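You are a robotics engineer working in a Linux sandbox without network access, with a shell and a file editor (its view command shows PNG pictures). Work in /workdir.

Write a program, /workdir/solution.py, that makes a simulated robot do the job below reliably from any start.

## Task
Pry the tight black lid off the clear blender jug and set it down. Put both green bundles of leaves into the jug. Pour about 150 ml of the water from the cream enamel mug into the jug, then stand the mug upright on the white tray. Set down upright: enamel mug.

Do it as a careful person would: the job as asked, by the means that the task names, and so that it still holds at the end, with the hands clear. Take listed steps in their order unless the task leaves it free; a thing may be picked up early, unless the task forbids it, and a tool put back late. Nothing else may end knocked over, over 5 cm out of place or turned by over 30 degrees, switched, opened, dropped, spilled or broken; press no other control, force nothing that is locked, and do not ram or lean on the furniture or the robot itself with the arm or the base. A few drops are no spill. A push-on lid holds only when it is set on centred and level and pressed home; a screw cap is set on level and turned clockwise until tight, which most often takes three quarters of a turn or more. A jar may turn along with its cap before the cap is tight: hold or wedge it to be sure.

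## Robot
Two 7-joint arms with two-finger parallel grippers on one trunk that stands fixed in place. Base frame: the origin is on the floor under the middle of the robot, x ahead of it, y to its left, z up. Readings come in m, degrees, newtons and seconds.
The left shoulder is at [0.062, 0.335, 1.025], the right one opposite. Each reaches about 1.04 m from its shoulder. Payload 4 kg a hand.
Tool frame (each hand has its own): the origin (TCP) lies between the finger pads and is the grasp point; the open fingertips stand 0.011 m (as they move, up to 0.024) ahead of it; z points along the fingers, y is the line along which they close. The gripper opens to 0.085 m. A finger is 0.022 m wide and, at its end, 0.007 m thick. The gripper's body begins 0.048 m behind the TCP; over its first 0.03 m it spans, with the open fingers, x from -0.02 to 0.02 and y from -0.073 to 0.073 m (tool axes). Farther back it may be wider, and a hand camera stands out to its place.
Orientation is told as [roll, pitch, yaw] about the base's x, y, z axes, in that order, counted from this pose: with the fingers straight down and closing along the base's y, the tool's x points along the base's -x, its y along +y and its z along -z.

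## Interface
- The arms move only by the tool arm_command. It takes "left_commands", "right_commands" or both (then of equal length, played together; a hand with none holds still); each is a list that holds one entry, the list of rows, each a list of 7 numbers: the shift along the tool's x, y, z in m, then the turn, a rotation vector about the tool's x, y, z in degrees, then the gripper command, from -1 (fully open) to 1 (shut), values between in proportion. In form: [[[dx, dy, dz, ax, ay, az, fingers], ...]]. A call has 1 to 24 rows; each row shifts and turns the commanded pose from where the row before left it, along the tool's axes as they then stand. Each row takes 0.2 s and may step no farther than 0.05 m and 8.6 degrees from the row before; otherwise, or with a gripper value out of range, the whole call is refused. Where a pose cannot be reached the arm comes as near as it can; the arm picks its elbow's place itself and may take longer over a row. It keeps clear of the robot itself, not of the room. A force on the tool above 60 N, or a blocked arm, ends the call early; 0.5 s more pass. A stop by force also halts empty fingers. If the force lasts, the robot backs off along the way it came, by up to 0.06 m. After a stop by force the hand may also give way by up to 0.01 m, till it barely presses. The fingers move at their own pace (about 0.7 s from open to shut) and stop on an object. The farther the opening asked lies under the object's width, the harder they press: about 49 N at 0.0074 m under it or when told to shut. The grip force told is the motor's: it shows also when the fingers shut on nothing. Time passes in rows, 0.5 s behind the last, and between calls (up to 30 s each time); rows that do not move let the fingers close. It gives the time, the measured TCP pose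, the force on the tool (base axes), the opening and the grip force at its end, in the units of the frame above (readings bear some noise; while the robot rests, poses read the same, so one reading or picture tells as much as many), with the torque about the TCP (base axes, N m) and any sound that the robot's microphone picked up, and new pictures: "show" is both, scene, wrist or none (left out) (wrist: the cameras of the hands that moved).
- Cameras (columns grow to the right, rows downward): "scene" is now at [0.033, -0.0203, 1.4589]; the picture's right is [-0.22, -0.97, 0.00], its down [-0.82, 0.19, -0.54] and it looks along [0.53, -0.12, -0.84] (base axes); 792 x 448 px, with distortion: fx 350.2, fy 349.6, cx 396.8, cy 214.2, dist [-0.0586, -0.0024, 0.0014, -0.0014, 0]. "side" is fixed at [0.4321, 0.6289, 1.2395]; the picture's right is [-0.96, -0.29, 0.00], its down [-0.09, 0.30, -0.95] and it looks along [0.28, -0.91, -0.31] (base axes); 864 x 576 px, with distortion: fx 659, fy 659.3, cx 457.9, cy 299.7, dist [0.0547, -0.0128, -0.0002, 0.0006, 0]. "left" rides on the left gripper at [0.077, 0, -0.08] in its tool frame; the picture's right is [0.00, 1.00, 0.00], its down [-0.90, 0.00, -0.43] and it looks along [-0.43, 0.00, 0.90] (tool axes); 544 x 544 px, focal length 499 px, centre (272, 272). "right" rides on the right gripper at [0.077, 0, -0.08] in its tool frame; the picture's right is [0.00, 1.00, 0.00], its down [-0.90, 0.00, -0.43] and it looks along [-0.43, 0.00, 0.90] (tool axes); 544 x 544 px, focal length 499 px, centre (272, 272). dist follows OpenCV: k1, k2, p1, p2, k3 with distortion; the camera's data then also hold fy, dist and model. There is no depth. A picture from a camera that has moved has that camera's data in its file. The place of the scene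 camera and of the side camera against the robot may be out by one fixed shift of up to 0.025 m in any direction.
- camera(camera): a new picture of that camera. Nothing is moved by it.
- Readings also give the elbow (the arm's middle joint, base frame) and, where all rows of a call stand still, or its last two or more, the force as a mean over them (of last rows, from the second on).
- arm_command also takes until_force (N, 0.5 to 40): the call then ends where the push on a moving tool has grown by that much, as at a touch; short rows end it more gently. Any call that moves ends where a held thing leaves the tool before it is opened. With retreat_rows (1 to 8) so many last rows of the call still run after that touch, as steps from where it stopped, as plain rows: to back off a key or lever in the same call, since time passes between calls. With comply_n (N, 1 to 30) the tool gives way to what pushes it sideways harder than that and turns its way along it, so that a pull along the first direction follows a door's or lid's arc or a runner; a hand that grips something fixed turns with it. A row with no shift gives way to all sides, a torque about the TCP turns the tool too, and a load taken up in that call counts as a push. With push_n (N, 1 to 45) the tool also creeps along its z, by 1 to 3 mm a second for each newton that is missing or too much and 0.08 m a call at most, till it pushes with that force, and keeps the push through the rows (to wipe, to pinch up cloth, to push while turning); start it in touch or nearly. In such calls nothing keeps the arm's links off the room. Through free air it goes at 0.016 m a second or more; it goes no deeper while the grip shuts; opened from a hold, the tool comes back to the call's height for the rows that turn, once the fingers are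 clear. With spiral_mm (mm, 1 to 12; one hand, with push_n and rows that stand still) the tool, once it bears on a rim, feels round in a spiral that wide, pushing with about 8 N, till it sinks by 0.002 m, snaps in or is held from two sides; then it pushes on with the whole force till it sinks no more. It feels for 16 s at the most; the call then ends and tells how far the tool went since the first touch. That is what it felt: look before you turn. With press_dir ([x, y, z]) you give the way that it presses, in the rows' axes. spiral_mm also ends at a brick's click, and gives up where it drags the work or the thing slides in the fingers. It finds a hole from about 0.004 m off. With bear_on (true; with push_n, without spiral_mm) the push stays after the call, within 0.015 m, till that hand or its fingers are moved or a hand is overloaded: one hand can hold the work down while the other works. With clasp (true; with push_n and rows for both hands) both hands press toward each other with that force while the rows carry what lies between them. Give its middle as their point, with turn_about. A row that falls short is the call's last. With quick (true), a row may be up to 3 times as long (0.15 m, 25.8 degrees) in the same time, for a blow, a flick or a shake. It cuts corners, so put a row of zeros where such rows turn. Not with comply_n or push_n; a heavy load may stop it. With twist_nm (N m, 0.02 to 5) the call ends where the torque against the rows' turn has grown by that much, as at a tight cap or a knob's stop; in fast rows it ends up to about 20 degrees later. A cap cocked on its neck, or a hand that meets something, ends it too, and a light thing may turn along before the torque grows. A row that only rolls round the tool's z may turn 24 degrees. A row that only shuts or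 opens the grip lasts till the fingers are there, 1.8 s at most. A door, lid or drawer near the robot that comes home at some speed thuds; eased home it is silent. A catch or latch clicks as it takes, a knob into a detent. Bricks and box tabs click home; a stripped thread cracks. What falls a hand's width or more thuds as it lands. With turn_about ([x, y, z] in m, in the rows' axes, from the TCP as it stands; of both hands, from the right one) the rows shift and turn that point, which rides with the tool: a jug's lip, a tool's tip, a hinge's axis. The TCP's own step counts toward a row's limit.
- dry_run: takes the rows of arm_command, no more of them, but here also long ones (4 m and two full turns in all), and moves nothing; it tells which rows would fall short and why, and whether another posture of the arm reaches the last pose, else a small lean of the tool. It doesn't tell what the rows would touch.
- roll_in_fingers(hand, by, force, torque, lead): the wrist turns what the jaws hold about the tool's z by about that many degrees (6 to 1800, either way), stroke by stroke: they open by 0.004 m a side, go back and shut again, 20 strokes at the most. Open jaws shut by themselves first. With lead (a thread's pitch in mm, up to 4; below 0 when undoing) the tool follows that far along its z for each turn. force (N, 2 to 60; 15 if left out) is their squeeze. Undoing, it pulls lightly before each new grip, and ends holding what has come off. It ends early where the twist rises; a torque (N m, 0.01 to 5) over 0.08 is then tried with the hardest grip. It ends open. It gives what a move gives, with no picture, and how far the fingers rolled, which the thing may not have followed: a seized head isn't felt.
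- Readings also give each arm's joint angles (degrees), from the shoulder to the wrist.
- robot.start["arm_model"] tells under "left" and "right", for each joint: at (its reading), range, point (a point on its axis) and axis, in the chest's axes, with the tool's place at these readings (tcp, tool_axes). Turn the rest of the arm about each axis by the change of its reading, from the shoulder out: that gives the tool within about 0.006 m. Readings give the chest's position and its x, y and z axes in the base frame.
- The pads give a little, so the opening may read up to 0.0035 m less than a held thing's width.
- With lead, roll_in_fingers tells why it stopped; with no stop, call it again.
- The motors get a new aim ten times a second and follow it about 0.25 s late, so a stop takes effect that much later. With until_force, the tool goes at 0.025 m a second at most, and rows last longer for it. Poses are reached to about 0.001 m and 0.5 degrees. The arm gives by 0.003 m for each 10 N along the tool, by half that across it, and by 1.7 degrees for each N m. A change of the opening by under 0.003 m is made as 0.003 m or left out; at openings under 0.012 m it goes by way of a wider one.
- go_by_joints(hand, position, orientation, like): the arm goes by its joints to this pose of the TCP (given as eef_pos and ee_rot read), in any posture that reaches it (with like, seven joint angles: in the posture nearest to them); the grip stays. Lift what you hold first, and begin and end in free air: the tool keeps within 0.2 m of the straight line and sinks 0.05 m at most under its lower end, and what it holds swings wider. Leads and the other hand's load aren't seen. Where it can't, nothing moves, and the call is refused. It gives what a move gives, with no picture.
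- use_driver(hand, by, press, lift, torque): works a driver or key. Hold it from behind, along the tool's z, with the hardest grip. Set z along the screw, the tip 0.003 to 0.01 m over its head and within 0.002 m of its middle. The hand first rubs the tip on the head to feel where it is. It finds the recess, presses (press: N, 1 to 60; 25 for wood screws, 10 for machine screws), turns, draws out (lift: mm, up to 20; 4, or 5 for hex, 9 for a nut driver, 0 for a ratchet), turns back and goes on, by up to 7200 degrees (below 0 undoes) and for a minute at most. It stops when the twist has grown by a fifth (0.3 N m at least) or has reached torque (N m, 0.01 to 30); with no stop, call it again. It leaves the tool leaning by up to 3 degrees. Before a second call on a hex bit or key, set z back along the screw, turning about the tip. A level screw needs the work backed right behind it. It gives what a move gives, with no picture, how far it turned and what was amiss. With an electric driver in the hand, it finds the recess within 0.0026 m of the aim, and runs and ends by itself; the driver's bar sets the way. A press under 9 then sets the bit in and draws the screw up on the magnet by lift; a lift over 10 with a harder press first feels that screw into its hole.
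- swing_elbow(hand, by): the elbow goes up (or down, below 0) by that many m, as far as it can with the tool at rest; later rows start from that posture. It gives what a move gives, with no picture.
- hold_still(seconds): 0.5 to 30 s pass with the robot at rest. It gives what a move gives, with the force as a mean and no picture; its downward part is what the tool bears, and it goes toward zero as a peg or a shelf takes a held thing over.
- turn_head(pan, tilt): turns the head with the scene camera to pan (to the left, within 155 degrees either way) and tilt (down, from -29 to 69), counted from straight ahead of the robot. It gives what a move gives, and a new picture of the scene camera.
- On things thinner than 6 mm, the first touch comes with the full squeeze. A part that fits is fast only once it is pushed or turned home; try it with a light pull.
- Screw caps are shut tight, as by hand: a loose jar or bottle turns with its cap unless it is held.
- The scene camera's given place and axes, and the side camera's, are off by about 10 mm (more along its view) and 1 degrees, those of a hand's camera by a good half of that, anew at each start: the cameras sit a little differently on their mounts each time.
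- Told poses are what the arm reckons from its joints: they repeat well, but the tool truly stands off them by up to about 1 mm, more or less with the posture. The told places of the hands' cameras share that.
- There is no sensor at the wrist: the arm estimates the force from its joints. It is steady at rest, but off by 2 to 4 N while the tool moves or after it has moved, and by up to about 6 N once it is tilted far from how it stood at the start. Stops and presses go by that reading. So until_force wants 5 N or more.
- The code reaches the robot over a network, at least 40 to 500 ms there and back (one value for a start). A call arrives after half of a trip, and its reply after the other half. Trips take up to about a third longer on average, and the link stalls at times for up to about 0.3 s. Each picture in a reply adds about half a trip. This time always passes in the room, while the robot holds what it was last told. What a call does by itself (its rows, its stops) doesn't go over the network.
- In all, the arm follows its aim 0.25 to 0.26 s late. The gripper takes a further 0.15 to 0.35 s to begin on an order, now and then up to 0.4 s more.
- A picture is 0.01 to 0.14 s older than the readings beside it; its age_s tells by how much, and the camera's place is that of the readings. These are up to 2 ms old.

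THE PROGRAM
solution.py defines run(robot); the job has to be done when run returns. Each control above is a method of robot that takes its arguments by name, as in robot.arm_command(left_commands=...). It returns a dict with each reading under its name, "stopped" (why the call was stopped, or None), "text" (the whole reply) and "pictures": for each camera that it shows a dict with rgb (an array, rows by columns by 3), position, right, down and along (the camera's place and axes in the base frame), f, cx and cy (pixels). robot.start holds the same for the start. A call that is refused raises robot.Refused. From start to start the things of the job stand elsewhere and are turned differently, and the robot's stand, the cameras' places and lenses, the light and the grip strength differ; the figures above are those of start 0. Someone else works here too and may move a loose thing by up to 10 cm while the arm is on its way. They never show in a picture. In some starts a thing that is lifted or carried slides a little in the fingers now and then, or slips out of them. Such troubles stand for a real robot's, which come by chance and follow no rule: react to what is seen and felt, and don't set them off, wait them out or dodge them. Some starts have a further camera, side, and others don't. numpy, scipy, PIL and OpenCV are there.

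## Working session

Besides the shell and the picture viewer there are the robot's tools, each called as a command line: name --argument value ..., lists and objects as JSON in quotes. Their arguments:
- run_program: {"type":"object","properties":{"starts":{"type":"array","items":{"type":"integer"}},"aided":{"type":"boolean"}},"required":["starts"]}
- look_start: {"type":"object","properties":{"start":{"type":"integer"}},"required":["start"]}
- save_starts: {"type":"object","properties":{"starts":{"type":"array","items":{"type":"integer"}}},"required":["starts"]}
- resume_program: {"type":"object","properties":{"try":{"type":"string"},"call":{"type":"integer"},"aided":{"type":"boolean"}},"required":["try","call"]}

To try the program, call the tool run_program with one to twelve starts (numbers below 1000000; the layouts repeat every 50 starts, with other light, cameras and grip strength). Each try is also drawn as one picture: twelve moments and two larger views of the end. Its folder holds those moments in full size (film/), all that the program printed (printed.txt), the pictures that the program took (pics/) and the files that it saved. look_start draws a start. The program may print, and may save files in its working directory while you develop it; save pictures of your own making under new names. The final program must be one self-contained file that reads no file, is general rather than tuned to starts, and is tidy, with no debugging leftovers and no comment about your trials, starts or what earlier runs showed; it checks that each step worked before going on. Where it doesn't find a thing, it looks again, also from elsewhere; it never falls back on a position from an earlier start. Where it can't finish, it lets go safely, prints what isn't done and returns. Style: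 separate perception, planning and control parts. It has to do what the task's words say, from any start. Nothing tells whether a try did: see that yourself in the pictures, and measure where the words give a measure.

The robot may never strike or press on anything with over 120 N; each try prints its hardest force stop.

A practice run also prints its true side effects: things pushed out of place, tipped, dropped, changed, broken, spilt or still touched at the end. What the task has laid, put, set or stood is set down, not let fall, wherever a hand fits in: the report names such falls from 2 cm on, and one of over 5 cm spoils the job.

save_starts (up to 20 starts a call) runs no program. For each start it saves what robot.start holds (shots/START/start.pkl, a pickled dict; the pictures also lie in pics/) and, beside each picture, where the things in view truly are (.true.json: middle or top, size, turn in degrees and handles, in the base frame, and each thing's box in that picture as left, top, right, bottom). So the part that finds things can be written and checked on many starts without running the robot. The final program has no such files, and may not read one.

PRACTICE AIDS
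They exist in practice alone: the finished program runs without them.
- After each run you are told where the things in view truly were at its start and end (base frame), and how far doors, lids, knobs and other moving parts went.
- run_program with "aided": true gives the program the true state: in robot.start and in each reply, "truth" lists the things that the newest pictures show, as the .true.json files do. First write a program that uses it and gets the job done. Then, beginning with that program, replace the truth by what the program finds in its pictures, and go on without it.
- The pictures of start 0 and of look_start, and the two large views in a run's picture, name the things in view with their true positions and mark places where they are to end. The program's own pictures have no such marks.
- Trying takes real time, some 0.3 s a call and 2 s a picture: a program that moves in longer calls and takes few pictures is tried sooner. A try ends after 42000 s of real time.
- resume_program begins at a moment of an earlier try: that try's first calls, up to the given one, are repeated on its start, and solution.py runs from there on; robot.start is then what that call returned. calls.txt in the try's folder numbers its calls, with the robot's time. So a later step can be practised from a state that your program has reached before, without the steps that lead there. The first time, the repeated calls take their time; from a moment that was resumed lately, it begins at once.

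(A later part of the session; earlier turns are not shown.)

```bash
cd /workdir; cat src/h_job.py
```

```text
# ======================================================================================
# The job
# ======================================================================================

class Job(Workspace):
    """The steps of the job. Each starts from what is seen and held, so it can be tried again."""

    def __init__(self, robot):
        super().__init__(robot)
        self.moved_from = None         # where the jug stood, once the robot has moved it
        self.loaded = 0                # bundles in the jug
        self.water_at_start = None

    @property
    def home(self):
        return self.world.jug if self.moved_from is None else self.moved_from

    def survey(self):
        for hand in (self.right, self.left):
            self.calibrate(hand)
        self.locate_room()
        self.locate_mug()
        self.locate_tray()
        self.locate_bundles()

    @staticmethod
    def confirm(name, found, expected, tolerance=0.012):
        """How far a thing is seen off its expected place, if that is little enough to go on."""
        if found is None or distance_2d(found, expected) > tolerance:
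            raise Failed(f"the {name} is not where it was")
        return at_height(found - expected, 0)

    def confirm_jug(self, hand):
        near = self.world.jug[:3, 3]
        return self.confirm("jug", self.sight_jug(hand.view(), near, 0.03), near)

    def confirm_watched_jug(self):
        if self.watcher:
            foot = self.watch[2]
            self.confirm("jug", self.sight_jug(self.watcher.view(), foot, 0.03, partly_hidden=True), foot, 0.007)

    # ---- moving the jug ----

    def carry_plans(self, world, targets, others=()):
        grips, opening = ((knob_grips(world.seated_lid), KNOB_OPENING) if world.lid_on
                          else (rim_grips(world.jug), RIM_OPENING))
        solids = world.solids("jug") + BODY + list(others)
        for target in targets:
            yield from search(self.right.arm, self.right.joints, carry_options(world, grips, opening, target),
                              hand_balls(opening), solids)

    def carry_jug(self, targets):
        """Carry the jug low over the counter: by the knob while the lid is on, else by the rim."""
        hand, world = self.right, self.world
        opening, width = (KNOB_OPENING, 2 * KNOB_R) if world.lid_on else (RIM_OPENING, JUG.wall)
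        self.park(self.left)
        hand.set_opening(KNOB_OPENING)
        plan = self.travel(hand, self.carry_plans(world, targets, self.other_arm(hand)), "the jug")
        hover, grip, raised, *onward, _, _ = plan.keys
        offset = self.confirm_jug(hand)
        world.jug, hand.way_out = shifted(world.jug, offset), hover
        hand.set_opening(opening)
        hand.move(shifted(hover, offset))
        hand.feel_way(shifted(grip, offset))
        hand.shut_on("jug", world.jug, width)
        self.moved_from = self.home
        self.link.sounds.clear()
        try:
            for key in (shifted(raised, offset), *onward):
                hand.move(key, step=0.008, turn_step=4)
                if world.lid_on and self.link.heard("pop"):
                    break
        finally:
            world.jug = world.settled(hand.pose @ hand.held)
            popped = world.lid_on and self.link.heard("pop")
            if not popped and hand.grips_something:
                hand.lower_to_touch((hand.aim @ hand.held)[2, 3] - world.jug[2, 3])
            hand.way_out = backed_off(hand.pose, 0.07)
        if popped:
            return self.lift_lid()
        hand.let_go(opening)
        self.locate_jug()

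    def workable(self, place):
        """Whether all that is left to do can be done with the jug here, and it can go home."""
        world = replace(self.world, jug=place)
        opened = replace(world, lid_on=False)
        stays = place is self.world.jug and not world.lid_on
        return bool((not world.lid_on or first(self.pry_plans(world)))
                    and (stays or self.is_home(place) or first(self.carry_plans(opened, near_home(self.home))))
                    and (self.loaded == 2 or self.bundle_hand(opened))
                    and first(self.mug_plans(opened)))

    def bring_jug(self):
        """Move the jug to where the left hand can work on it, unless it stands there."""
        if self.workable(self.world.jug):
            return
        for place in itertools.islice(work_places(self.world, self.left.arm.shoulder), 40):
            if first(self.carry_plans(self.world, [place])) and self.workable(place):
                return self.carry_jug([place])
        raise NoWay("there is no place to work on the jug")

    def is_home(self, pose):
        distance, angle = separation(pose, self.home)
        return distance < 0.025 and angle < 22

    def return_jug(self):
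        if self.moved_from is None:
            return
        self.stand_aside(self.left)
        self.locate_jug()
        if not self.is_home(self.world.jug):
            self.carry_jug(near_home(self.home))
        if not self.is_home(self.world.jug):
            raise Failed("the jug is not back in its place")

    # ---- the lid ----

    def pry_plans(self, world):
        """Plans for the left hand on the jug's handle; their detail is some for the right on the knob."""
        left, right = self.left, self.right
        holds = search(left.arm, left.joints, approach(handle_grips(world.jug), 0.07),
                       hand_balls(HANDLE_OPENING), world.solids("jug handle") + BODY)
        for hold in itertools.islice(holds, 12):
            solids = world.solids("jug lid", "jug inside") + BODY + left.arm.solids(hold.last, HANDLE_OPENING)
            pulls = search(right.arm, right.joints, lid_pries(world.seated_lid), hand_balls(KNOB_OPENING), solids)
            pulls = list(itertools.islice(pulls, 6))
            if pulls:
                yield replace(hold, detail=pulls)

    def pry_lid(self):
        """Hold the jug down by its handle and lever the lid off by its knob."""
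        left, right, world = self.left, self.right, self.world
        if world.lid_on:
            self.stand_aside(left)
            self.locate_jug()
            self.bring_jug()
        if not world.lid_on:
            return
        self.stand_aside(right)
        left.set_opening(HANDLE_OPENING)
        right.set_opening(KNOB_OPENING)
        hold = self.travel(left, self.pry_plans(world), "the jug's handle")
        pull = self.travel(right, iter(hold.detail), "the lid")
        left.way_out, right.way_out = hold.keys[0], pull.keys[0]
        left.feel_way(shifted(hold.keys[1], self.confirm_jug(right)))
        left.shut_on("handle", world.jug, 2 * JUG.bar_r)
        offset = self.confirm_jug(right)
        world.jug = shifted(world.jug, offset)
        right.move(shifted(pull.keys[0], offset))
        right.feel_way(shifted(pull.keys[1], offset))
        right.shut_on("jug", world.jug, 2 * KNOB_R)
        if not right.pull_toward(shifted(pull.keys[2], offset), 48):
            raise Failed("the lid did not come off")
        self.lift_lid()

    def lift_lid(self):
        """Raise the lid that has come loose, and let go of the jug."""
        left, right, world = self.left, self.right, self.world
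        world.lid_on, right.way_out = False, None
        right.load, right.held = "lid", shifted(right.held, JUG.height * right.held[:3, 2])
        rise = world.seated_lid[2, 3] + 0.03 - (right.aim @ right.held)[2, 3]
        right.move(shifted(right.aim, max(rise, 0.005) * UP), step=0.006)
        if left.load:
            left.let_go(HANDLE_OPENING)
            left.draw_back()

    def take_loose_lid(self):
        hand, world = self.right, self.world
        hand.set_opening(KNOB_OPENING)
        hover, grip, raised = self.reach(hand, lid_lifts(world.lid), "the lid", ("lid",)).keys
        place, clarity = find_lid(hand.view(), world.lid[:3, 3], (0.03, 0.03))
        offset = self.confirm("lid", place if clarity > CLEAR_LID else None, world.lid[:3, 3])
        hand.way_out = hover
        hand.move(shifted(hover, offset))
        hand.feel_way(shifted(grip, offset))
        hand.shut_on("lid", shifted(world.lid, offset), 2 * KNOB_R)
        hand.way_out, world.lid = None, None
        hand.move(shifted(raised, offset), step=0.006)

    def set_lid_down(self):
        hand, world = self.right, self.world
        if hand.load != "lid":
            self.stand_aside(self.left)
            with suppress(Missing):
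                self.locate_lid()
                if not lies_well(world, self.home):
                    self.take_loose_lid()
        if hand.load == "lid":
            options = placing_options(hand.aim, hand.held, lid_places(world, self.home)[:150],
                                      (0, -30, 30, -60, 60))
            plan = self.reach(hand, options, "a place for the lid", from_here=True)
            hand.move(*plan.keys[1:3], step=0.015, turn_step=4)
            hand.set_down(plan.keys[3])
            world.lid, hand.way_out = make_pose(plan.detail), plan.keys[-1]
            hand.let_go(KNOB_OPENING)
            hand.draw_back()
            self.confirm("lid", find_lid(hand.view(), plan.detail, (0.03, 0.03))[0], plan.detail)
        self.watch_jug(hand)

    # ---- the bundles ----

    def bundle_plans(self, world, hand, others=()):
        """Plans for taking a bundle in a way that lets it be put into the jug."""
        options = [option for bundle in world.bundles for option in fitting_grips(world, bundle)]
        insertable = {}
        for plan in search(hand.arm, hand.joints, options, hand_balls(BUNDLE_OPENING),
                           world.solids("bundles") + BODY + list(others)):
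            held = plan.detail[1]
            slant = tuple(held[:3, 0].round(1))
            if slant not in insertable:
                insertable[slant] = first(self.insertion_plans(world, hand, held, others))
            if insertable[slant]:
                yield plan

    @staticmethod
    def insertion_plans(world, hand, held, others):
        return search(hand.arm, hand.joints, insertion_options(world, held), hand_balls(BUNDLE_OPENING),
                      world.solids("jug inside") + BODY + list(others))

    def bundle_hand(self, world):
        """The hand that can put a bundle into the jug, if either can."""
        return first(hand for hand in (self.left, self.right) if first(self.bundle_plans(world, hand)))

    def take_bundle(self, hand):
        world = self.world
        hand.set_opening(BUNDLE_OPENING)
        plan = self.make_way(hand, partial(self.bundle_plans, world, hand), "a bundle")
        (bundle, held), (hover, grip) = plan.detail, plan.keys
        middle = bundle[:3, 3]
        seen = [pose[:3, 3] for pose in self.sight_bundles(hand.view(), middle, (0.15, 0.15))]
        self.confirm("bundle", min(seen, key=lambda point: distance_2d(point, middle), default=None), middle)
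        hand.way_out = hover
        hand.feel_way(grip)
        hand.close_gently(0.0495, 0.033)
        hand.tighten(SOFT_SQUEEZE)
        hand.take("bundle", hand.pose @ held)
        hand.way_out, world.bundles = None, [pose for pose in world.bundles if pose is not bundle]
        hand.move(shifted(grip, 0.03 * UP), step=0.006)
        hand.tighten(SLACK_SQUEEZE)
        hand.move(shifted(hover, 0.04 * UP), step=0.012)

    def insert_bundle(self, hand):
        planner = partial(self.insertion_plans, self.world, hand, hand.held)
        above, deep = self.make_way(hand, planner, "the jug's mouth").keys
        hand.tighten(SLACK_SQUEEZE)
        self.confirm_watched_jug()
        hand.way_out = above
        hand.move(deep, step=0.005, until_force=6)
        if above[2, 3] - hand.aim[2, 3] < 0.06:
            raise Failed("the bundle did not go in")
        hand.let_go(BUNDLE_OPENING)
        self.link.wait(0.5)
        hand.draw_back()

    def bundle_lies_about(self):
        with suppress(Missing):
            self.locate_bundles()
            return True
        return False

    def load_bundle(self):
        world = self.world
        if not self.watcher:
            self.watch_jug(self.right)
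        self.locate_bundles()
        self.bring_jug()
        hand = self.bundle_hand(world) or self.left
        self.watch_jug(self.other(hand))
        before = len(world.low_leaves)
        self.take_bundle(hand)
        self.insert_bundle(hand)
        self.watch = None
        self.watch_jug(self.right)
        if len(world.low_leaves) < before + 400 and (not self.loaded or self.bundle_lies_about()):
            raise Failed("the bundle is not in the jug")
        self.loaded += 1

    # ---- the water ----

    def mug_plans(self, world, others=()):
        """Plans for taking the mug in a way that lets it be poured from and stood on the tray."""
        arm, fingers = self.left.arm, hand_balls(FULL_OPENING)
        solids = world.solids("mug", "bundles") + BODY + list(others)
        for plan in itertools.islice(search(arm, self.left.joints, mug_grips(world.mug), fingers,
                                            solids + handle_solids(MUG, world.mug)), 12):
            held, start = np.linalg.inv(plan.keys[1]) @ world.mug, shifted(plan.keys[1], 0.02 * UP)
            balls = np.vstack([fingers, carried(MUG_BALLS, held)])
            pour = first(search(arm, plan.last, pour_options(world, start, held, 80), balls, solids, True))
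            placing = pour and first(search(arm, pour.last, self.mug_placings(world, pour.keys[-1], held),
                                            balls, solids, True))
            if placing:
                yield replace(plan, cost=plan.cost + pour.cost + placing.cost / 2)

    def mug_placings(self, world, start, held):
        return placing_options(start, held, mug_places(world, self.home)[::2], (0, 30, -30, 60, -60, 90))

    def take_mug(self):
        def planner(others):
            return sorted(itertools.islice(self.mug_plans(world, others), 6), key=lambda plan: plan.cost)

        hand, world = self.left, self.world
        hand.set_opening(FULL_OPENING)
        hover, grip = self.make_way(hand, planner, "the mug").keys
        hand.way_out = hover
        hand.settle(hover)
        foot, clarity = find_rim(hand.view(), MUG, world.mug[:3, 3], (0.03, 0.03))
        offset = self.confirm("mug", foot if clarity > 0.3 else None, world.mug[:3, 3])
        hand.move(shifted(hover, offset))
        hand.feel_way(shifted(grip, offset))
        hand.shut_on("mug", shifted(world.mug, offset), 0.078, press=0.006)
        hand.way_out, world.mug = None, None
        hand.move(shifted(hand.aim, 0.02 * UP), step=0.005)

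    def measure_water(self):
        """How much is in the held mug, once it has come to rest; also notes how the mug now sits."""
        hand = self.left
        for _ in range(3):
            self.link.wait(2.0)
            view = hand.view()
            mug, lip_clarity = fit_held_mug(view, hand.pose @ hand.held)
            amount, mug, clarity = find_water(view, mug)
            if lip_clarity > 0.25 and clarity > 0.3:
                hand.held = np.linalg.inv(hand.pose) @ mug
                return amount
        raise Failed("the water's level does not show")

    def confirm_jug_under_mug(self, came_from):
        """Check that the jug is still there; if the mug hides it, take the mug back a little for that."""
        try:
            self.confirm_watched_jug()
        except Failed:
            over = self.left.aim
            self.left.move(densify(np.array([over, came_from]), 0.02, 4)[:11][-1], step=0.015, turn_step=3)
            self.confirm_watched_jug()
            self.left.move(over, step=0.015, turn_step=3)
            self.link.wait(1.0)

    def tip_mug(self, pour, amount, tilt):
        """Tip the mug briskly until the water is near its lip, then slowly; wait; and right it."""
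        hand, brim = self.left, max(tilt_keeping(amount) - 8, 4)
        if MUG.height - np.linalg.inv(hand.held)[2, 3] < 0.01:
            raise Failed("the mug has slid too far in the fingers")
        try:
            hand.move(*map(pour.tool_pose, [*np.arange(0, brim, 4), *np.arange(brim, tilt, 0.6), tilt]))
            self.link.wait(2.5)
        finally:
            tilt = np.degrees(np.arccos(np.clip((hand.pose @ hand.held)[2, 2], -1, 1)))
            hand.move(*map(pour.tool_pose, np.linspace(tilt, 0, 16)))

    def pour_down_to(self, to_keep):
        """Pour in rounds, reading the level in the mug after each; returns what is left in it."""
        hand, lag = self.left, POUR_LAG
        options = pour_options(self.world, hand.aim, hand.held, tilt_keeping(to_keep) + lag + 2)
        plan = self.reach(hand, options, "pour", from_here=True)
        hand.move(*plan.keys[1:3], step=0.015, turn_step=3)
        amount = self.measure_water()
        for reserve in (0.5 * WATER_TOLERANCE, 0, 0):
            tilt = tilt_keeping(to_keep + reserve) + lag
            self.confirm_jug_under_mug(plan.keys[1])
            self.tip_mug(replace(plan.detail, held=hand.held), amount, tilt)
            amount = self.measure_water()
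            if amount < to_keep + WATER_TOLERANCE:
                return amount
            lag = min(tilt - tilt_keeping(amount), 10)
        raise Failed("too little water ran out")

    def pour_water(self):
        self.watch_jug(self.right)
        self.locate_mug()
        self.bring_jug()
        self.watch_jug(self.right)
        self.take_mug()
        amount = self.measure_water()
        self.water_at_start = self.water_at_start or amount
        to_keep = max(self.water_at_start - WATER_ML, 0)
        if amount > to_keep + WATER_TOLERANCE:
            amount = self.pour_down_to(to_keep)
        print(f"Poured about {self.water_at_start - amount:.0f} ml.")

    def tray_has_moved(self):
        """Look at the tray with the free hand, and take over its place if that is a new one."""
        middle = self.world.tray[:3, 3]
        with suppress(NoWay):
            tray = self.sight_tray(self.look(self.right, middle, (0.55, 0.62, 0.48), (45, 55, 38), 45), middle)
            if tray is not None and distance_2d(tray[:3, 3], middle) > 0.015:
                self.world.tray = tray
                return True
        return False

    def mug_is_on_tray(self):
        self.locate_mug()
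        return self.world.inside_tray(self.world.mug[:3, 3]) > MUG.foot_r

    def stand_mug(self):
        hand, world = self.left, self.world
        if hand.load != "mug":
            self.locate_tray()
            if self.mug_is_on_tray():
                return
            self.take_mug()
        for _ in range(2):
            plan = self.reach(hand, self.mug_placings(world, hand.aim, hand.held), "the tray", from_here=True)
            hand.move(*plan.keys[1:3], step=0.015, turn_step=3)
            if not self.tray_has_moved():
                break
        hand.set_down(plan.keys[3])
        world.mug, hand.way_out = world.settled(hand.pose @ hand.held), backed_off(hand.pose, 0.07)
        hand.let_go(FULL_OPENING)
        if not self.mug_is_on_tray():
            raise Failed("the mug is not on the tray")

    # ---- when something goes wrong ----

    def put_back(self, hand):
        """Set what the hand holds down where it was taken from, or on the spot if it hangs low."""
        hand.draw_back()
        over, thing = shifted(hand.origin, 0.05 * UP), (hand.aim @ hand.held)[:3, 3]
        if hand.load == "bundle":
            self.reach(hand, [Option([over])], "where it took the bundle")
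        elif thing[2] < CARRY_Z - 0.02:
            return hand.lower_to_touch(thing[2] - self.world.on_surface(thing)[2])
        else:
            level = max(over[2, 3], hand.aim[2, 3])
            hand.move(*(make_pose(at_height(pose[:3, 3], level), pose[:3, :3]) for pose in (hand.aim, over)),
                      over, step=0.015, turn_step=3)
        hand.lower_to_touch(0.05)

    def empty_hand(self, hand):
        """Leave the hand empty and clear of things, and note where its load has got to."""
        world = self.world
        if hand.load in ("bundle", "mug", "lid") and hand.grips_something:
            with suppress(Slipped):
                self.put_back(hand)
        if hand.load in ("bundle", "mug", "lid"):
            pose = world.settled(hand.pose @ hand.held)
            if hand.load == "bundle":
                world.bundles = [shifted(pose, BUNDLE_R * UP), *world.bundles]
            else:
                setattr(world, hand.load, pose)
            if hand.way_out is None and hand.pose[2, 3] < 1.02:
                hand.way_out = backed_off(hand.pose, 0.07)
        if hand.load or hand.grips_something:
            hand.let_go(hand.gap + (0.012 if hand.load == "bundle" else 0.022))
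        hand.draw_back()

    def recover(self):
        self.watch = None
        self.link.wait(0.5)
        for hand in (self.right, self.left):
            for _ in range(2):
                with suppress(Failed):
                    self.empty_hand(hand)
                    break

    def attempt(self, step, tries=4):
        for setbacks in range(tries):
            self.setbacks = setbacks
            try:
                step()
                return True
            except Exception as trouble:
                print(f"{step.__name__}: {trouble}")
                self.recover()
        return False

    def clear_hands(self):
        for hand in (self.left, self.right):
            self.park(hand)


def run(robot):
    job = Job(robot)
    steps = [("find the things", job.survey),
             ("pry the lid off", job.pry_lid),
             ("set the lid down", job.set_lid_down),
             ("put the first bundle in", job.load_bundle),
             ("put the second bundle in", job.load_bundle),
             ("pour the water", job.pour_water),
             ("stand the mug on the tray", job.stand_mug)]
    undone = [name for name, _ in itertools.dropwhile(lambda step: job.attempt(step[1]), steps)]
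    undone += [name for name, step in (("put the jug back in its place", job.return_jug),
                                       ("take the hands clear", job.clear_hands)) if not job.attempt(step)]
    print("Not done: " + "; ".join(undone) if undone else "All done.")
```

```bash
cd /workdir; cat src/c_perc.py; cat dev/wt2.py; cat dev/wt.py
```

```text
# ======================================================================================
# Perception
# ======================================================================================

class View:
    """A picture with its camera; mount_error corrects the camera's told pose."""

    def __init__(self, picture, mount_error=np.eye(4)):
        self.rgb = cv2.GaussianBlur(np.asarray(picture["rgb"], np.float32), (0, 0), 0.7) + 6
        self.light = np.log(self.rgb.mean(axis=2))
        red, green, blue = np.log(np.moveaxis(self.rgb, 2, 0))
        self.yellow = (red + green) / 2 - blue
        self.leaf = np.clip(np.minimum(green - blue - 0.3, 2 * (green - red + 0.06)) / 0.15, 0, 1)
        self.wood = np.clip(np.minimum(red - blue - 0.6, 2 * (red - green - 0.08)) / 0.15, 0, 1)
        axes = np.column_stack([picture["right"], picture["down"], picture["along"]])
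        self.pose = make_pose(picture["position"], Rotation.from_matrix(axes).as_matrix()) @ mount_error
        self.eye = self.pose[:3, 3]
        self.focal = np.array([picture["f"], picture.get("fy", picture["f"])])
        self.centre = np.array([picture["cx"], picture["cy"]]) - 0.5
        self.radial = np.array(picture.get("dist", [0.0, 0.0])[:2])

    def project(self, points):
        local = (points - self.eye) @ self.pose[:3, :3]
        flat = local[..., :2] / np.maximum(local[..., 2:], 1e-3)
        if self.radial.any():
            square = np.minimum(flat[..., :1] ** 2 + flat[..., 1:] ** 2, 2.2)
            flat = flat * (1 + square * (self.radial[0] + square * self.radial[1]))
        return self.centre + self.focal * flat

    def sample(self, image, points):
        """The image's values where the points show; NaN outside the picture."""
        pixels = np.clip(self.project(points), -9, 9999).astype(np.float32)
        count = pixels.size // 2
        rows = np.resize(pixels, (count // 1024 + 1, 1024, 2))
        values = cv2.remap(image, rows, None, cv2.INTER_LINEAR, borderValue=np.nan)
        return values.ravel()[:count].reshape(pixels.shape[:-1])

    def contrast(self, brighter, darker, softness=0.2, image=None):
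        """From -1 to 1 for each pair of points: how clearly the first is the brighter."""
        image = self.light if image is None else image
        step = self.sample(image, brighter) - self.sample(image, darker)
        return np.nan_to_num(step / (np.abs(step) + softness))


def grid(*axes):
    return np.stack(np.meshgrid(*axes, indexing="ij"), -1).reshape(-1, len(axes))


def ticks(middle, span, pitch):
    return middle + pitch * np.arange(-round(span / pitch), round(span / pitch) + 1)


def scores_of(score, trials):
    return np.concatenate([score(trials[index:index + 4000]) for index in range(0, len(trials), 4000)])


def best_of(score, trials):
    """The row of trials that scores highest, and its score."""
    scores = scores_of(score, trials)
    return trials[np.argmax(scores)], float(scores.max())


def peaks(score, trials, apart, count):
    """The best rows of trials that lie well apart, each with its score."""
    scores = scores_of(score, trials)
    for _ in range(count):
        if len(trials):
            best = trials[np.argmax(scores)]
            yield best, float(scores.max())
            others = np.linalg.norm(trials - best, axis=1) > apart
            trials, scores = trials[others], scores[others]


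def climb(score, guess, pitches, rounds=4):
    """Refine a guess on ever finer grids."""
    value = 0.0
    for pitch in np.outer(0.5 ** np.arange(rounds), pitches):
        guess, value = best_of(score, grid(*[ticks(g, 3 * p, p) for g, p in zip(guess, pitch)]))
    return guess, value


def circle(radius, z, angles):
    angles = np.radians(angles)
    return np.stack(np.broadcast_arrays(radius * np.cos(angles), radius * np.sin(angles), z), -1)


def laid_out(points, places):
    """Points of a thing at each of the places, given as rows (x, y) or (x, y, yaw)."""
    yaw = np.radians(places[:, 2:]) if places.shape[1] > 2 else 0.0
    x = places[:, :1] + np.cos(yaw) * points[:, 0] - np.sin(yaw) * points[:, 1]
    y = places[:, 1:2] + np.sin(yaw) * points[:, 0] + np.cos(yaw) * points[:, 1]
    return np.stack([x, y, np.broadcast_to(points[:, 2], x.shape)], -1)


def edge_score(view, brighter, darker, softness=0.2, image=None):
    """A score for places of a thing that shows these pairs of brighter and darker points."""
    return lambda places: view.contrast(laid_out(brighter, places), laid_out(darker, places),
                                        softness, image).mean(axis=-1)


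def seen_from(view, score):
    """The score for round things, whose points are given with x away from the camera."""
    def turned(places):
        away = places - view.eye[:2]
        return score(np.column_stack([places, np.degrees(np.arctan2(away[:, 1], away[:, 0]))]))

    return turned


def outline(half, heights, spread):
    """Points round a rectangle that has been grown by spread; the corners are left out."""
    long, short = np.linspace(-0.85, 0.85, 9) * half[0], np.linspace(-0.8, 0.8, 6) * half[1]
    sides = [grid(long, [-half[1] - spread, half[1] + spread], heights),
             grid([-half[0] - spread, half[0] + spread], short, heights)]
    return np.vstack(sides)


def around(near, span, pitch):
    return grid(ticks(near[0], span[0], pitch), ticks(near[1], span[1], pitch))


def fingertip_marks(picture):
    """Innermost column and top row of the two finger pads, seen dark against the floor."""
    gray = cv2.GaussianBlur(np.asarray(picture["rgb"], np.float32).mean(axis=2), (0, 0), 1.0)
    height, width = gray.shape
    floor = np.median(gray[height * 5 // 8:height * 7 // 8, width * 3 // 8:width * 5 // 8])
    dark = cv2.morphologyEx(np.uint8(gray < 0.5 * floor), cv2.MORPH_OPEN, np.ones((5, 5), np.uint8))
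    dark[:height * 9 // 16] = 0
    labels = cv2.connectedComponents(dark)[1]
    marks = []
    for inward, half in ((1, labels[:, :width // 2]), (-1, labels[:, width // 2:])):
        low = half[-40:][half[-40:] > 0]
        if len(low) < 500:
            return None
        rows, columns = np.nonzero(labels == np.bincount(low).argmax())
        inner = np.sort(inward * columns)[-12:].mean() * inward
        marks += [inner + 0.5 * inward, np.sort(rows[np.abs(columns - inner) < 35])[:5].mean() - 0.5]
    return np.array(marks)


def fit_mount_error(shots):
    """How the hand's camera sits off its told pose, from (picture, tool pose, gap) shots.

    The corners of the pads give the shift; the pads' long edges add the tilt."""
    shots = [(View(picture), tool, gap, fingertip_marks(picture)) for picture, tool, gap in shots]
    shots = [shot for shot in shots if shot[3] is not None]
    edges = []

    def as_pose(values):
        return make_pose(values[:3], Rotation.from_rotvec(values[3:], degrees=True).as_matrix())

    def pixels(view, tool, values, points):
        seen_as = view.pose @ np.linalg.inv(view.pose @ as_pose(values)) @ tool
        return view.project(transform(seen_as, np.array(points)))

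    def misses(values):
        errors = [values / [0.004, 0.004, 0.006, 0.6, 0.6, 0.6]]
        for view, tool, gap, marks in shots:
            corners = [(x, side * gap / 2, fingertip_reach(gap) + z)
                       for side in (-1, 1) for x, z in PAD_CORNERS]
            errors.append((pixels(view, tool, values, corners)[range(4), [0, 1, 0, 1]] - marks) / 1.0)
        for view, tool, ends, found in edges:
            a, b = pixels(view, tool, values, ends)
            along = unit(b - a)
            errors.append((found - a) @ [along[1], -along[0]] / 0.6)
        return np.concatenate(errors)

    def fit(values):
        return least_squares(misses, values, x_scale=[0.004] * 3 + [0.6] * 3, loss="soft_l1").x

    values = fit(np.zeros(6))
    for (view, tool, gap, _), side in itertools.product(shots, (-1, 1)):
        ends = [(PAD_EDGE_X, side * gap / 2, fingertip_reach(gap) - back) for back in (0.006, 0.034)]
        gray, found = view.rgb.mean(axis=2), []
        for column, row in np.linspace(*pixels(view, tool, values, ends), 24).round().astype(int):
            if 0 <= row < gray.shape[0] and 8 <= column < gray.shape[1] - 8:
                rise = np.clip(-side * np.diff(gray[row, column - 8:column + 9]), 0, None) ** 2
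                found.append((column - 7.5 + rise @ np.arange(16) / (rise.sum() + 1e-6), row))
        edges.append((view, tool, ends, np.reshape(found, (-1, 2))))
    return as_pose(fit(values))


ALL_ROUND = np.arange(0, 360, 7.5)
CLEAR_LID = 0.37               # glints and the corners of pale things stay below this


def find_counter_front(view):
    """x of the dark counter's front edge, from that edge and the pale wall behind it."""
    def points(spread):
        along = np.arange(-0.45, 0.45, 0.02)
        return np.vstack([grid([-spread], along, [COUNTER_Z]),
                          grid([COUNTER_DEPTH], along, [COUNTER_Z + spread])])

    trials = grid(np.arange(0.35, 0.75, 0.002), [0.0])
    return best_of(edge_score(view, points(0.005), points(-0.005), 0.4), trials)[0][0]


def find_oven_side(view, front, near, span):
    """y of the black oven's side, from its foot and its rear edge against the wall."""
    def points(spread):
        return np.vstack([grid([OVEN_BACK], [spread], np.arange(0.80, 1.12, 0.005)),
                          grid(np.arange(OVEN_FRONT + 0.02, OVEN_BACK - 0.05, 0.01), [spread], [COUNTER_Z])])

    shadows = np.minimum(view.light, np.percentile(view.light, 2) + 1.0)
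    edges = [edge_score(view, points(0.005), points(-inside), 0.4, shadows) for inside in (0.005, 0.03)]
    trials = grid([front], ticks(near, span, 0.002))
    return best_of(lambda places: np.minimum(edges[0](places), edges[1](places)), trials)[0][1]


def find_rectangle(view, image, half, heights, near, span, yaws):
    """(x, y, yaw) of a rectangle that is bright in the image, and how clearly it shows."""
    def score(spread):
        return edge_score(view, outline(half, heights, -spread), outline(half, heights, spread), 0.4, image)

    trials = grid(ticks(near[0], span[0], 0.016), ticks(near[1], span[1], 0.016), yaws)
    guess, _ = best_of(score(0.014), trials)
    guess, _ = climb(score(0.007), guess, [0.005, 0.005, 2], 2)
    return climb(score(0.003), guess, [0.002, 0.002, 0.6], 2)


def find_tray(view, near, span, yaws=np.arange(-90, 90, 6)):
    image = np.minimum(view.light + view.leaf, np.percentile(view.light, 70))
    return find_rectangle(view, image, TRAY_HALF, [TRAY_RIM_Z], near, span, yaws)


def find_box(view, near, span):
    return find_rectangle(view, view.wood, BOX_HALF, [COUNTER_Z, BOX_TOP_Z], near, span, [-6, 0, 6])


def spot_mug(view, near, span):
    """Roughly where the pale mug stands against the dark counter, and how clearly."""
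    def points(spread):
        radius = MUG.rim_r + spread
        return np.vstack([grid([0], [-radius, radius], np.linspace(0.02, 0.08, 5)),
                          circle(radius, MUG.height + spread, np.arange(-60, 61, 20)),
                          circle(radius, -spread, np.arange(120, 241, 20))]) + COUNTER_Z * UP

    return best_of(seen_from(view, edge_score(view, points(-0.007), points(0.007), 0.4)),
                   around(near, span, 0.005))


def rim_marks(vessel, spread):
    """Points on a vessel's pale rim and, in step with them, points inside and outside it."""
    middle, inner, outer = (circle(vessel.rim_r + offset, vessel.height, ALL_ROUND)
                            for offset in (-vessel.wall / 2, -vessel.wall - spread, spread))
    return np.vstack([middle, middle]), np.vstack([inner, outer])


def find_rim(view, vessel, near, span):
    """The foot of a vessel that stands near a point, by its rim, and how clearly that shows.

    Stretch by stretch, the rim is either brighter or yellower than what lies beside it."""
    def score(spread):
        def stretches(places):
            rim, beside = (laid_out(marks + near[2] * UP, places) for marks in rim_marks(vessel, spread))
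            cues = np.array([view.contrast(rim, beside, 0.11, image) for image in (view.light, view.yellow)])
            return cues.reshape(2, len(places), 16, -1).mean(axis=3).max(axis=0).mean(axis=1)

        return stretches

    guess, _ = best_of(score(0.003), around(near, span, 0.002))
    guess, clarity = climb(score(0.0015), guess, [0.001, 0.001])
    return at_height(guess, near[2]), clarity


def find_lid(view, near, span):
    """The middle of the lid's underside, by its pale knob, and how clearly that shows.

    The knob has to be brighter than the lid on every side and sharply round, the lid evenly dark."""
    angles, far_side, top_z = ALL_ROUND[::3], np.arange(-96, 97, 6), near[2] + LID_HEIGHT
    rings = [circle(0.012, top_z - 0.003, angles),
             circle(0.03, top_z - 0.01 + 0.01 * np.cos(np.radians(angles)), angles),
             circle(0.047, top_z - 0.02 + 0.005 * np.cos(np.radians(angles)), angles)]

    def rim(spread, count=len(far_side)):
        def weakest(places):
            inside, outside = (laid_out(circle(KNOB_TOP_R + offset, top_z, far_side), places)
                               for offset in (-spread, spread))
            return np.sort(view.contrast(inside, outside, 0.3), axis=-1)[:, :count].mean(axis=-1)

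        return weakest

    def blob(places):
        knob, inner, outer = (laid_out(ring, places) for ring in rings)
        weakest = np.sort(view.contrast(knob, inner, 0.3), axis=-1)[:, :5].mean(axis=-1)
        uneven = np.abs(view.contrast(inner, outer, 0.5)).mean(axis=-1)
        return np.minimum(weakest, rim(0.005)(places)) - uneven

    def refined(guess, likeness):
        for spread in (0.004, 0.0015):
            guess, _ = climb(seen_from(view, rim(spread)), guess, [spread / 2] * 2, 3)
        return at_height(guess, near[2]), (likeness + 2 * seen_from(view, rim(0.0015, 11))(guess[None])[0]) / 3

    return max((refined(*peak) for peak in peaks(seen_from(view, blob), around(near, span, 0.004), 0.025, 4)),
               key=lambda sighting: sighting[1])


def find_handle(vessel, sightings):
    """The azimuth of a pale handle, from (view, foot) pairs, and its lead over any other."""
    azimuths, total = np.arange(360.0), 0
    for (view, foot), bar in itertools.product(sightings, vessel.bars[1:]):
        line = laid_out(np.linspace(*bar, 10)[1:-1] + foot[2] * UP, grid([foot[0]], [foot[1]], azimuths))
        across = np.cross(unit(line[:, -1:] - line[:, :1]), unit(line - view.eye))
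        sides = [np.mean([view.contrast(line + inner * side, line + outer * side)
                          for inner, outer in ((0, 1.5), (0.6, 1.4))], axis=0)
                 for side in (vessel.bar_r * unit(across), -vessel.bar_r * unit(across))]
        total += (np.clip(np.minimum(*sides), 0, 1) * np.linalg.norm(across, axis=-1)).mean(axis=1)
    total = ndimage.gaussian_filter1d(total, 1.5, mode="wrap")
    best = azimuths[np.argmax(total)]
    return wrap(best), total.max() - total[np.abs(wrap(azimuths - best)) > 15].max()


def find_bundles(view, near, span, jug, pitch=0.003):
    """(x, y, yaw) of each bundle that lies near a point and at its height, outside the jug."""
    xs, ys, z = ticks(near[0], span[0], pitch), ticks(near[1], span[1], pitch), near[2]
    spots = grid(xs, ys, [z]).reshape(len(xs), len(ys), 3)
    green = np.nan_to_num(view.sample(view.leaf, spots)) > 0.5
    for height in np.linspace(0.03, JUG.height + 0.03, 7):
        offsets = np.cross(jug[:3, 3] + height * UP - view.eye, unit(spots - view.eye))
        green &= np.linalg.norm(offsets, axis=-1) > JUG.rim_r
    core = spots[ndimage.distance_transform_edt(green) * pitch > 0.012]
    along = np.linspace(-0.05, 0.05, 7)

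    def points(spread):
        end = BUNDLE_LENGTH / 2 + spread
        return np.vstack([grid(along, [-BUNDLE_R - spread, BUNDLE_R + spread], [z]),
                          grid([-end, end], [-0.006, 0, 0.006], [z])])

    def score(places):
        edges = sum(edge_score(view, points(-spread), points(spread), 0.5, view.leaf)(places)
                    for spread in (0.003, 0.006, 0.01)) / 2
        return edges * np.nan_to_num(view.sample(view.leaf, laid_out(grid(along, [0], [z]), places))).mean(-1)

    found = []
    while len(core) * pitch ** 2 > 0.0006 and len(found) < 2:
        yaws, places = np.arange(-90, 90, 8), core[::1 + len(core) // 600, :2]
        trials = np.column_stack([np.repeat(places, len(yaws), axis=0), np.tile(yaws, len(places))])
        place, clarity = climb(score, best_of(score, trials)[0], [0.002, 0.002, 2], 2)
        if clarity < 0.3:
            break
        found.append(place)
        ends = laid_out(grid([-0.06, 0.06], [0], [z]), place[None])[0]
        core = core[Rod(*ends, BUNDLE_R + 0.008).distance(core) > 0]
    return found


def find_leaves(views, jug):
    """Points in the jug's upper half and over it where there may be leaves, in the jug's frame.

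    All views but the first, from above, count only over the wall. Slivers are reflections."""
    across = ticks(0, 0.06, 0.004)
    points = grid(across, across, ticks(JUG.height, 0.08, 0.004))
    green = [view.sample(view.leaf, transform(jug, points)) > 0.5 for view in views]
    filled = (green[0] & (np.all(green, axis=0) | (points[:, 2] < LONE_BUNDLE_TOP))
              & (np.hypot(points[:, 0], points[:, 1]) < JUG.rim_r))
    ball = np.linalg.norm(np.indices((7, 7, 7)) - 3, axis=0) < 3.1
    return points[ndimage.binary_opening(filled.reshape(len(across), len(across), -1), ball).ravel()]


def fit_held_mug(view, expected):
    """The mug's pose where it has slid in the fingers, by its rounded lip, and how clearly that shows.

    The lip is brighter than the mug's inside, and stands out stretch by stretch from the background."""
    bead, angles, axes = MUG.wall / 2, np.arange(0, 360, 5), expected[:3, :3]
    line = transform(expected, circle(MUG.rim_r - bead, MUG.height - bead, angles))
    outward = unit(np.cross(line - view.eye, circle(1, 0, angles + 90) @ axes.T))

    def score(spread):
        def both_sides(slides):
            lip = line + (slides @ axes.T)[:, None]
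            outer, inner = (view.contrast(lip + (bead - spread) * side, lip + (bead + spread) * side, 0.1)
                            for side in (outward, -outward))
            return (np.abs(outer.reshape(len(slides), 12, -1).mean(axis=2)).mean(axis=1) + inner.mean(axis=1)) / 2

        return both_sides

    slide, _ = best_of(score(0.0014), grid(*[ticks(0, 0.009, 0.0015)] * 2, ticks(-0.008, 0.016, 0.002)))
    for spread in (0.0008, 0.0004):
        slide, clarity = climb(score(spread), slide, [spread / 2, spread / 2, spread], 2)
    return shifted(expected, axes @ slide), clarity


def find_water(view, mug):
    """Millilitres in the held mug, by the bluish water's edge; the mug's pose; how clearly that shows.

    The water's middle also tells how far the mug has swung between the fingers."""
    lip, swing_axis = transform(mug, MUG.height * UP[None])[0], view.pose[:3, 0]
    blueness = np.log(view.rgb[..., 2] / view.rgb[..., 0])
    outward = circle(1, 0, azimuth_of(lip - view.eye) + np.arange(-135, 136, 3))

    def score(spread):
        def edge(trials):
            swings = Rotation.from_rotvec(trials[:, 1:] * swing_axis, degrees=True)
            middles = (lip - (MUG.height - trials[:, :1]) * swings.apply(mug[:3, 2]))[:, None]
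            clarity = view.contrast(middles + (MUG_BORE - spread) * outward,
                                    middles + (MUG_BORE + spread) * outward, 0.04, blueness).mean(axis=1)
            return clarity * (1 - (trials[:, 1] / 25) ** 2)

        return edge

    guess, _ = best_of(score(0.0008), grid(np.arange(0, MUG.height - 0.01, 0.0008), ticks(0, 10, 0.5)))
    (level, swing), clarity = climb(score(0.0004), guess, [0.0004, 0.2], 2)
    axes = turn(swing_axis, swing) @ mug[:3, :3]
    return (1e6 * np.pi * MUG_BORE ** 2 * (level - MUG_FLOOR), make_pose(lip - MUG.height * axes[:, 2], axes),
            clarity)
import sys;sys.path.insert(0,'/workdir/dev')
from rec import *
ims=[]
for run,name,a,r,t in recs('046_start50','find_water'):
    v,mug=a
    if v.n not in (209,217,225): continue
    lip=S.transform(mug,S.MUG.height*S.UP[None])[0];ax=v.pose[:3,0]
    bl=np.log(v.rgb[...,2]/v.rgb[...,0]);out=S.circle(1,0,S.azimuth_of(lip-v.eye)+np.arange(-135,136,3))
    lv=np.arange(0,.04,.0004);sw=np.arange(-20,20.1,.25);tr=S.grid(lv,sw)
    R=S.Rotation.from_rotvec(tr[:,1:]*ax,degrees=True);mid=(lip-(S.MUG.height-tr[:,:1])*R.apply(mug[:3,2]))[:,None]
    c=v.contrast(mid+(S.MUG_BORE-.0008)*out,mid+(S.MUG_BORE+.0008)*out,.04,bl).mean(1)
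    for p,s in S.peaks(lambda x:c[:len(x)] if len(x)==len(c) else None,tr,1,0) if 0 else []: pass
    C=c.reshape(len(lv),len(sw));i=np.argmax(c);print(v.n,'best',tr[i],c[i],'ml',4254*(tr[i,0]-.003),'found',r[0],r[2])
    ims.append(cv2.resize(cv2.applyColorMap(np.uint8(np.clip(C*400,0,255)),cv2.COLORMAP_JET),(330,330),interpolation=0))
    rim=S.transform(mug,S.circle(.04,.0885,np.arange(0,360,10)))
    v2=v;ims.append(crop(v,rim,330,8,[(rim,(0,0,255)),(mid[i]+S.MUG_BORE*out[::3],(0,255,0))],1.5))
    px=v.project(rim);lo,hi=np.clip(px.min(0),0,543).astype(int),np.clip(px.max(0),0,543).astype(int)
    ims.append(cv2.resize(cv2.applyColorMap(np.uint8(np.clip((bl[lo[1]:hi[1],lo[0]:hi[0]]+.6)*350,0,255)),cv2.COLORMAP_JET),(330,330)))
sheet(ims,3)
import sys;sys.path.insert(0,'/workdir/dev')
from rec import *
import time
ims=[];last=None
for pat in sys.argv[1].split(','):
  for run,name,a,r,t in recs(pat,'fit_held_mug'):
    v=a[0];k=[k for k in t if 'enamel' in k];m=t[k[0]] if k else np.zeros(5)
    if run!=last or a[1][2,3]<0.8: H=np.linalg.inv(v.pose)@a[1]
    last=run;exp=v.pose@H
    mug,c=S.fit_held_mug(v,exp);ml,m2,cw=S.find_water(v,mug)
    H=np.linalg.inv(v.pose)@mug
    print(run,v.n,'lip %.2f'%c,'slide',(exp[:3,:3].T@(mug-exp)[:3,3]*1000).round(1),'ml %.0f c %.2f'%(ml,cw),'swing %.1f'%np.degrees(S.turn_between(mug,m2)@v.pose[:3,0]),'tilt rigid %.1f fit %.1f true %.0f'%(np.degrees(np.arccos(mug[2,2])),np.degrees(np.arccos(m2[2,2])),m[4]))
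    lev=S.transform(m2,np.array([[0,0,.003+ml/4254]]))+S.circle(.0368,0,np.arange(0,360,20));rim=S.transform(m2,S.circle(.04,.0885,np.arange(0,360,20)))
    im=crop(v,rim,250,12,[(rim,(0,0,255)),(lev,(0,255,0))],min(200/np.percentile(v.raw,95),2.5));cv2.putText(im,f'{run[9:]} {ml:.0f}',(40,12),0,.45,(0,255,255),1);ims.append(im)
sheet(ims,6)
```

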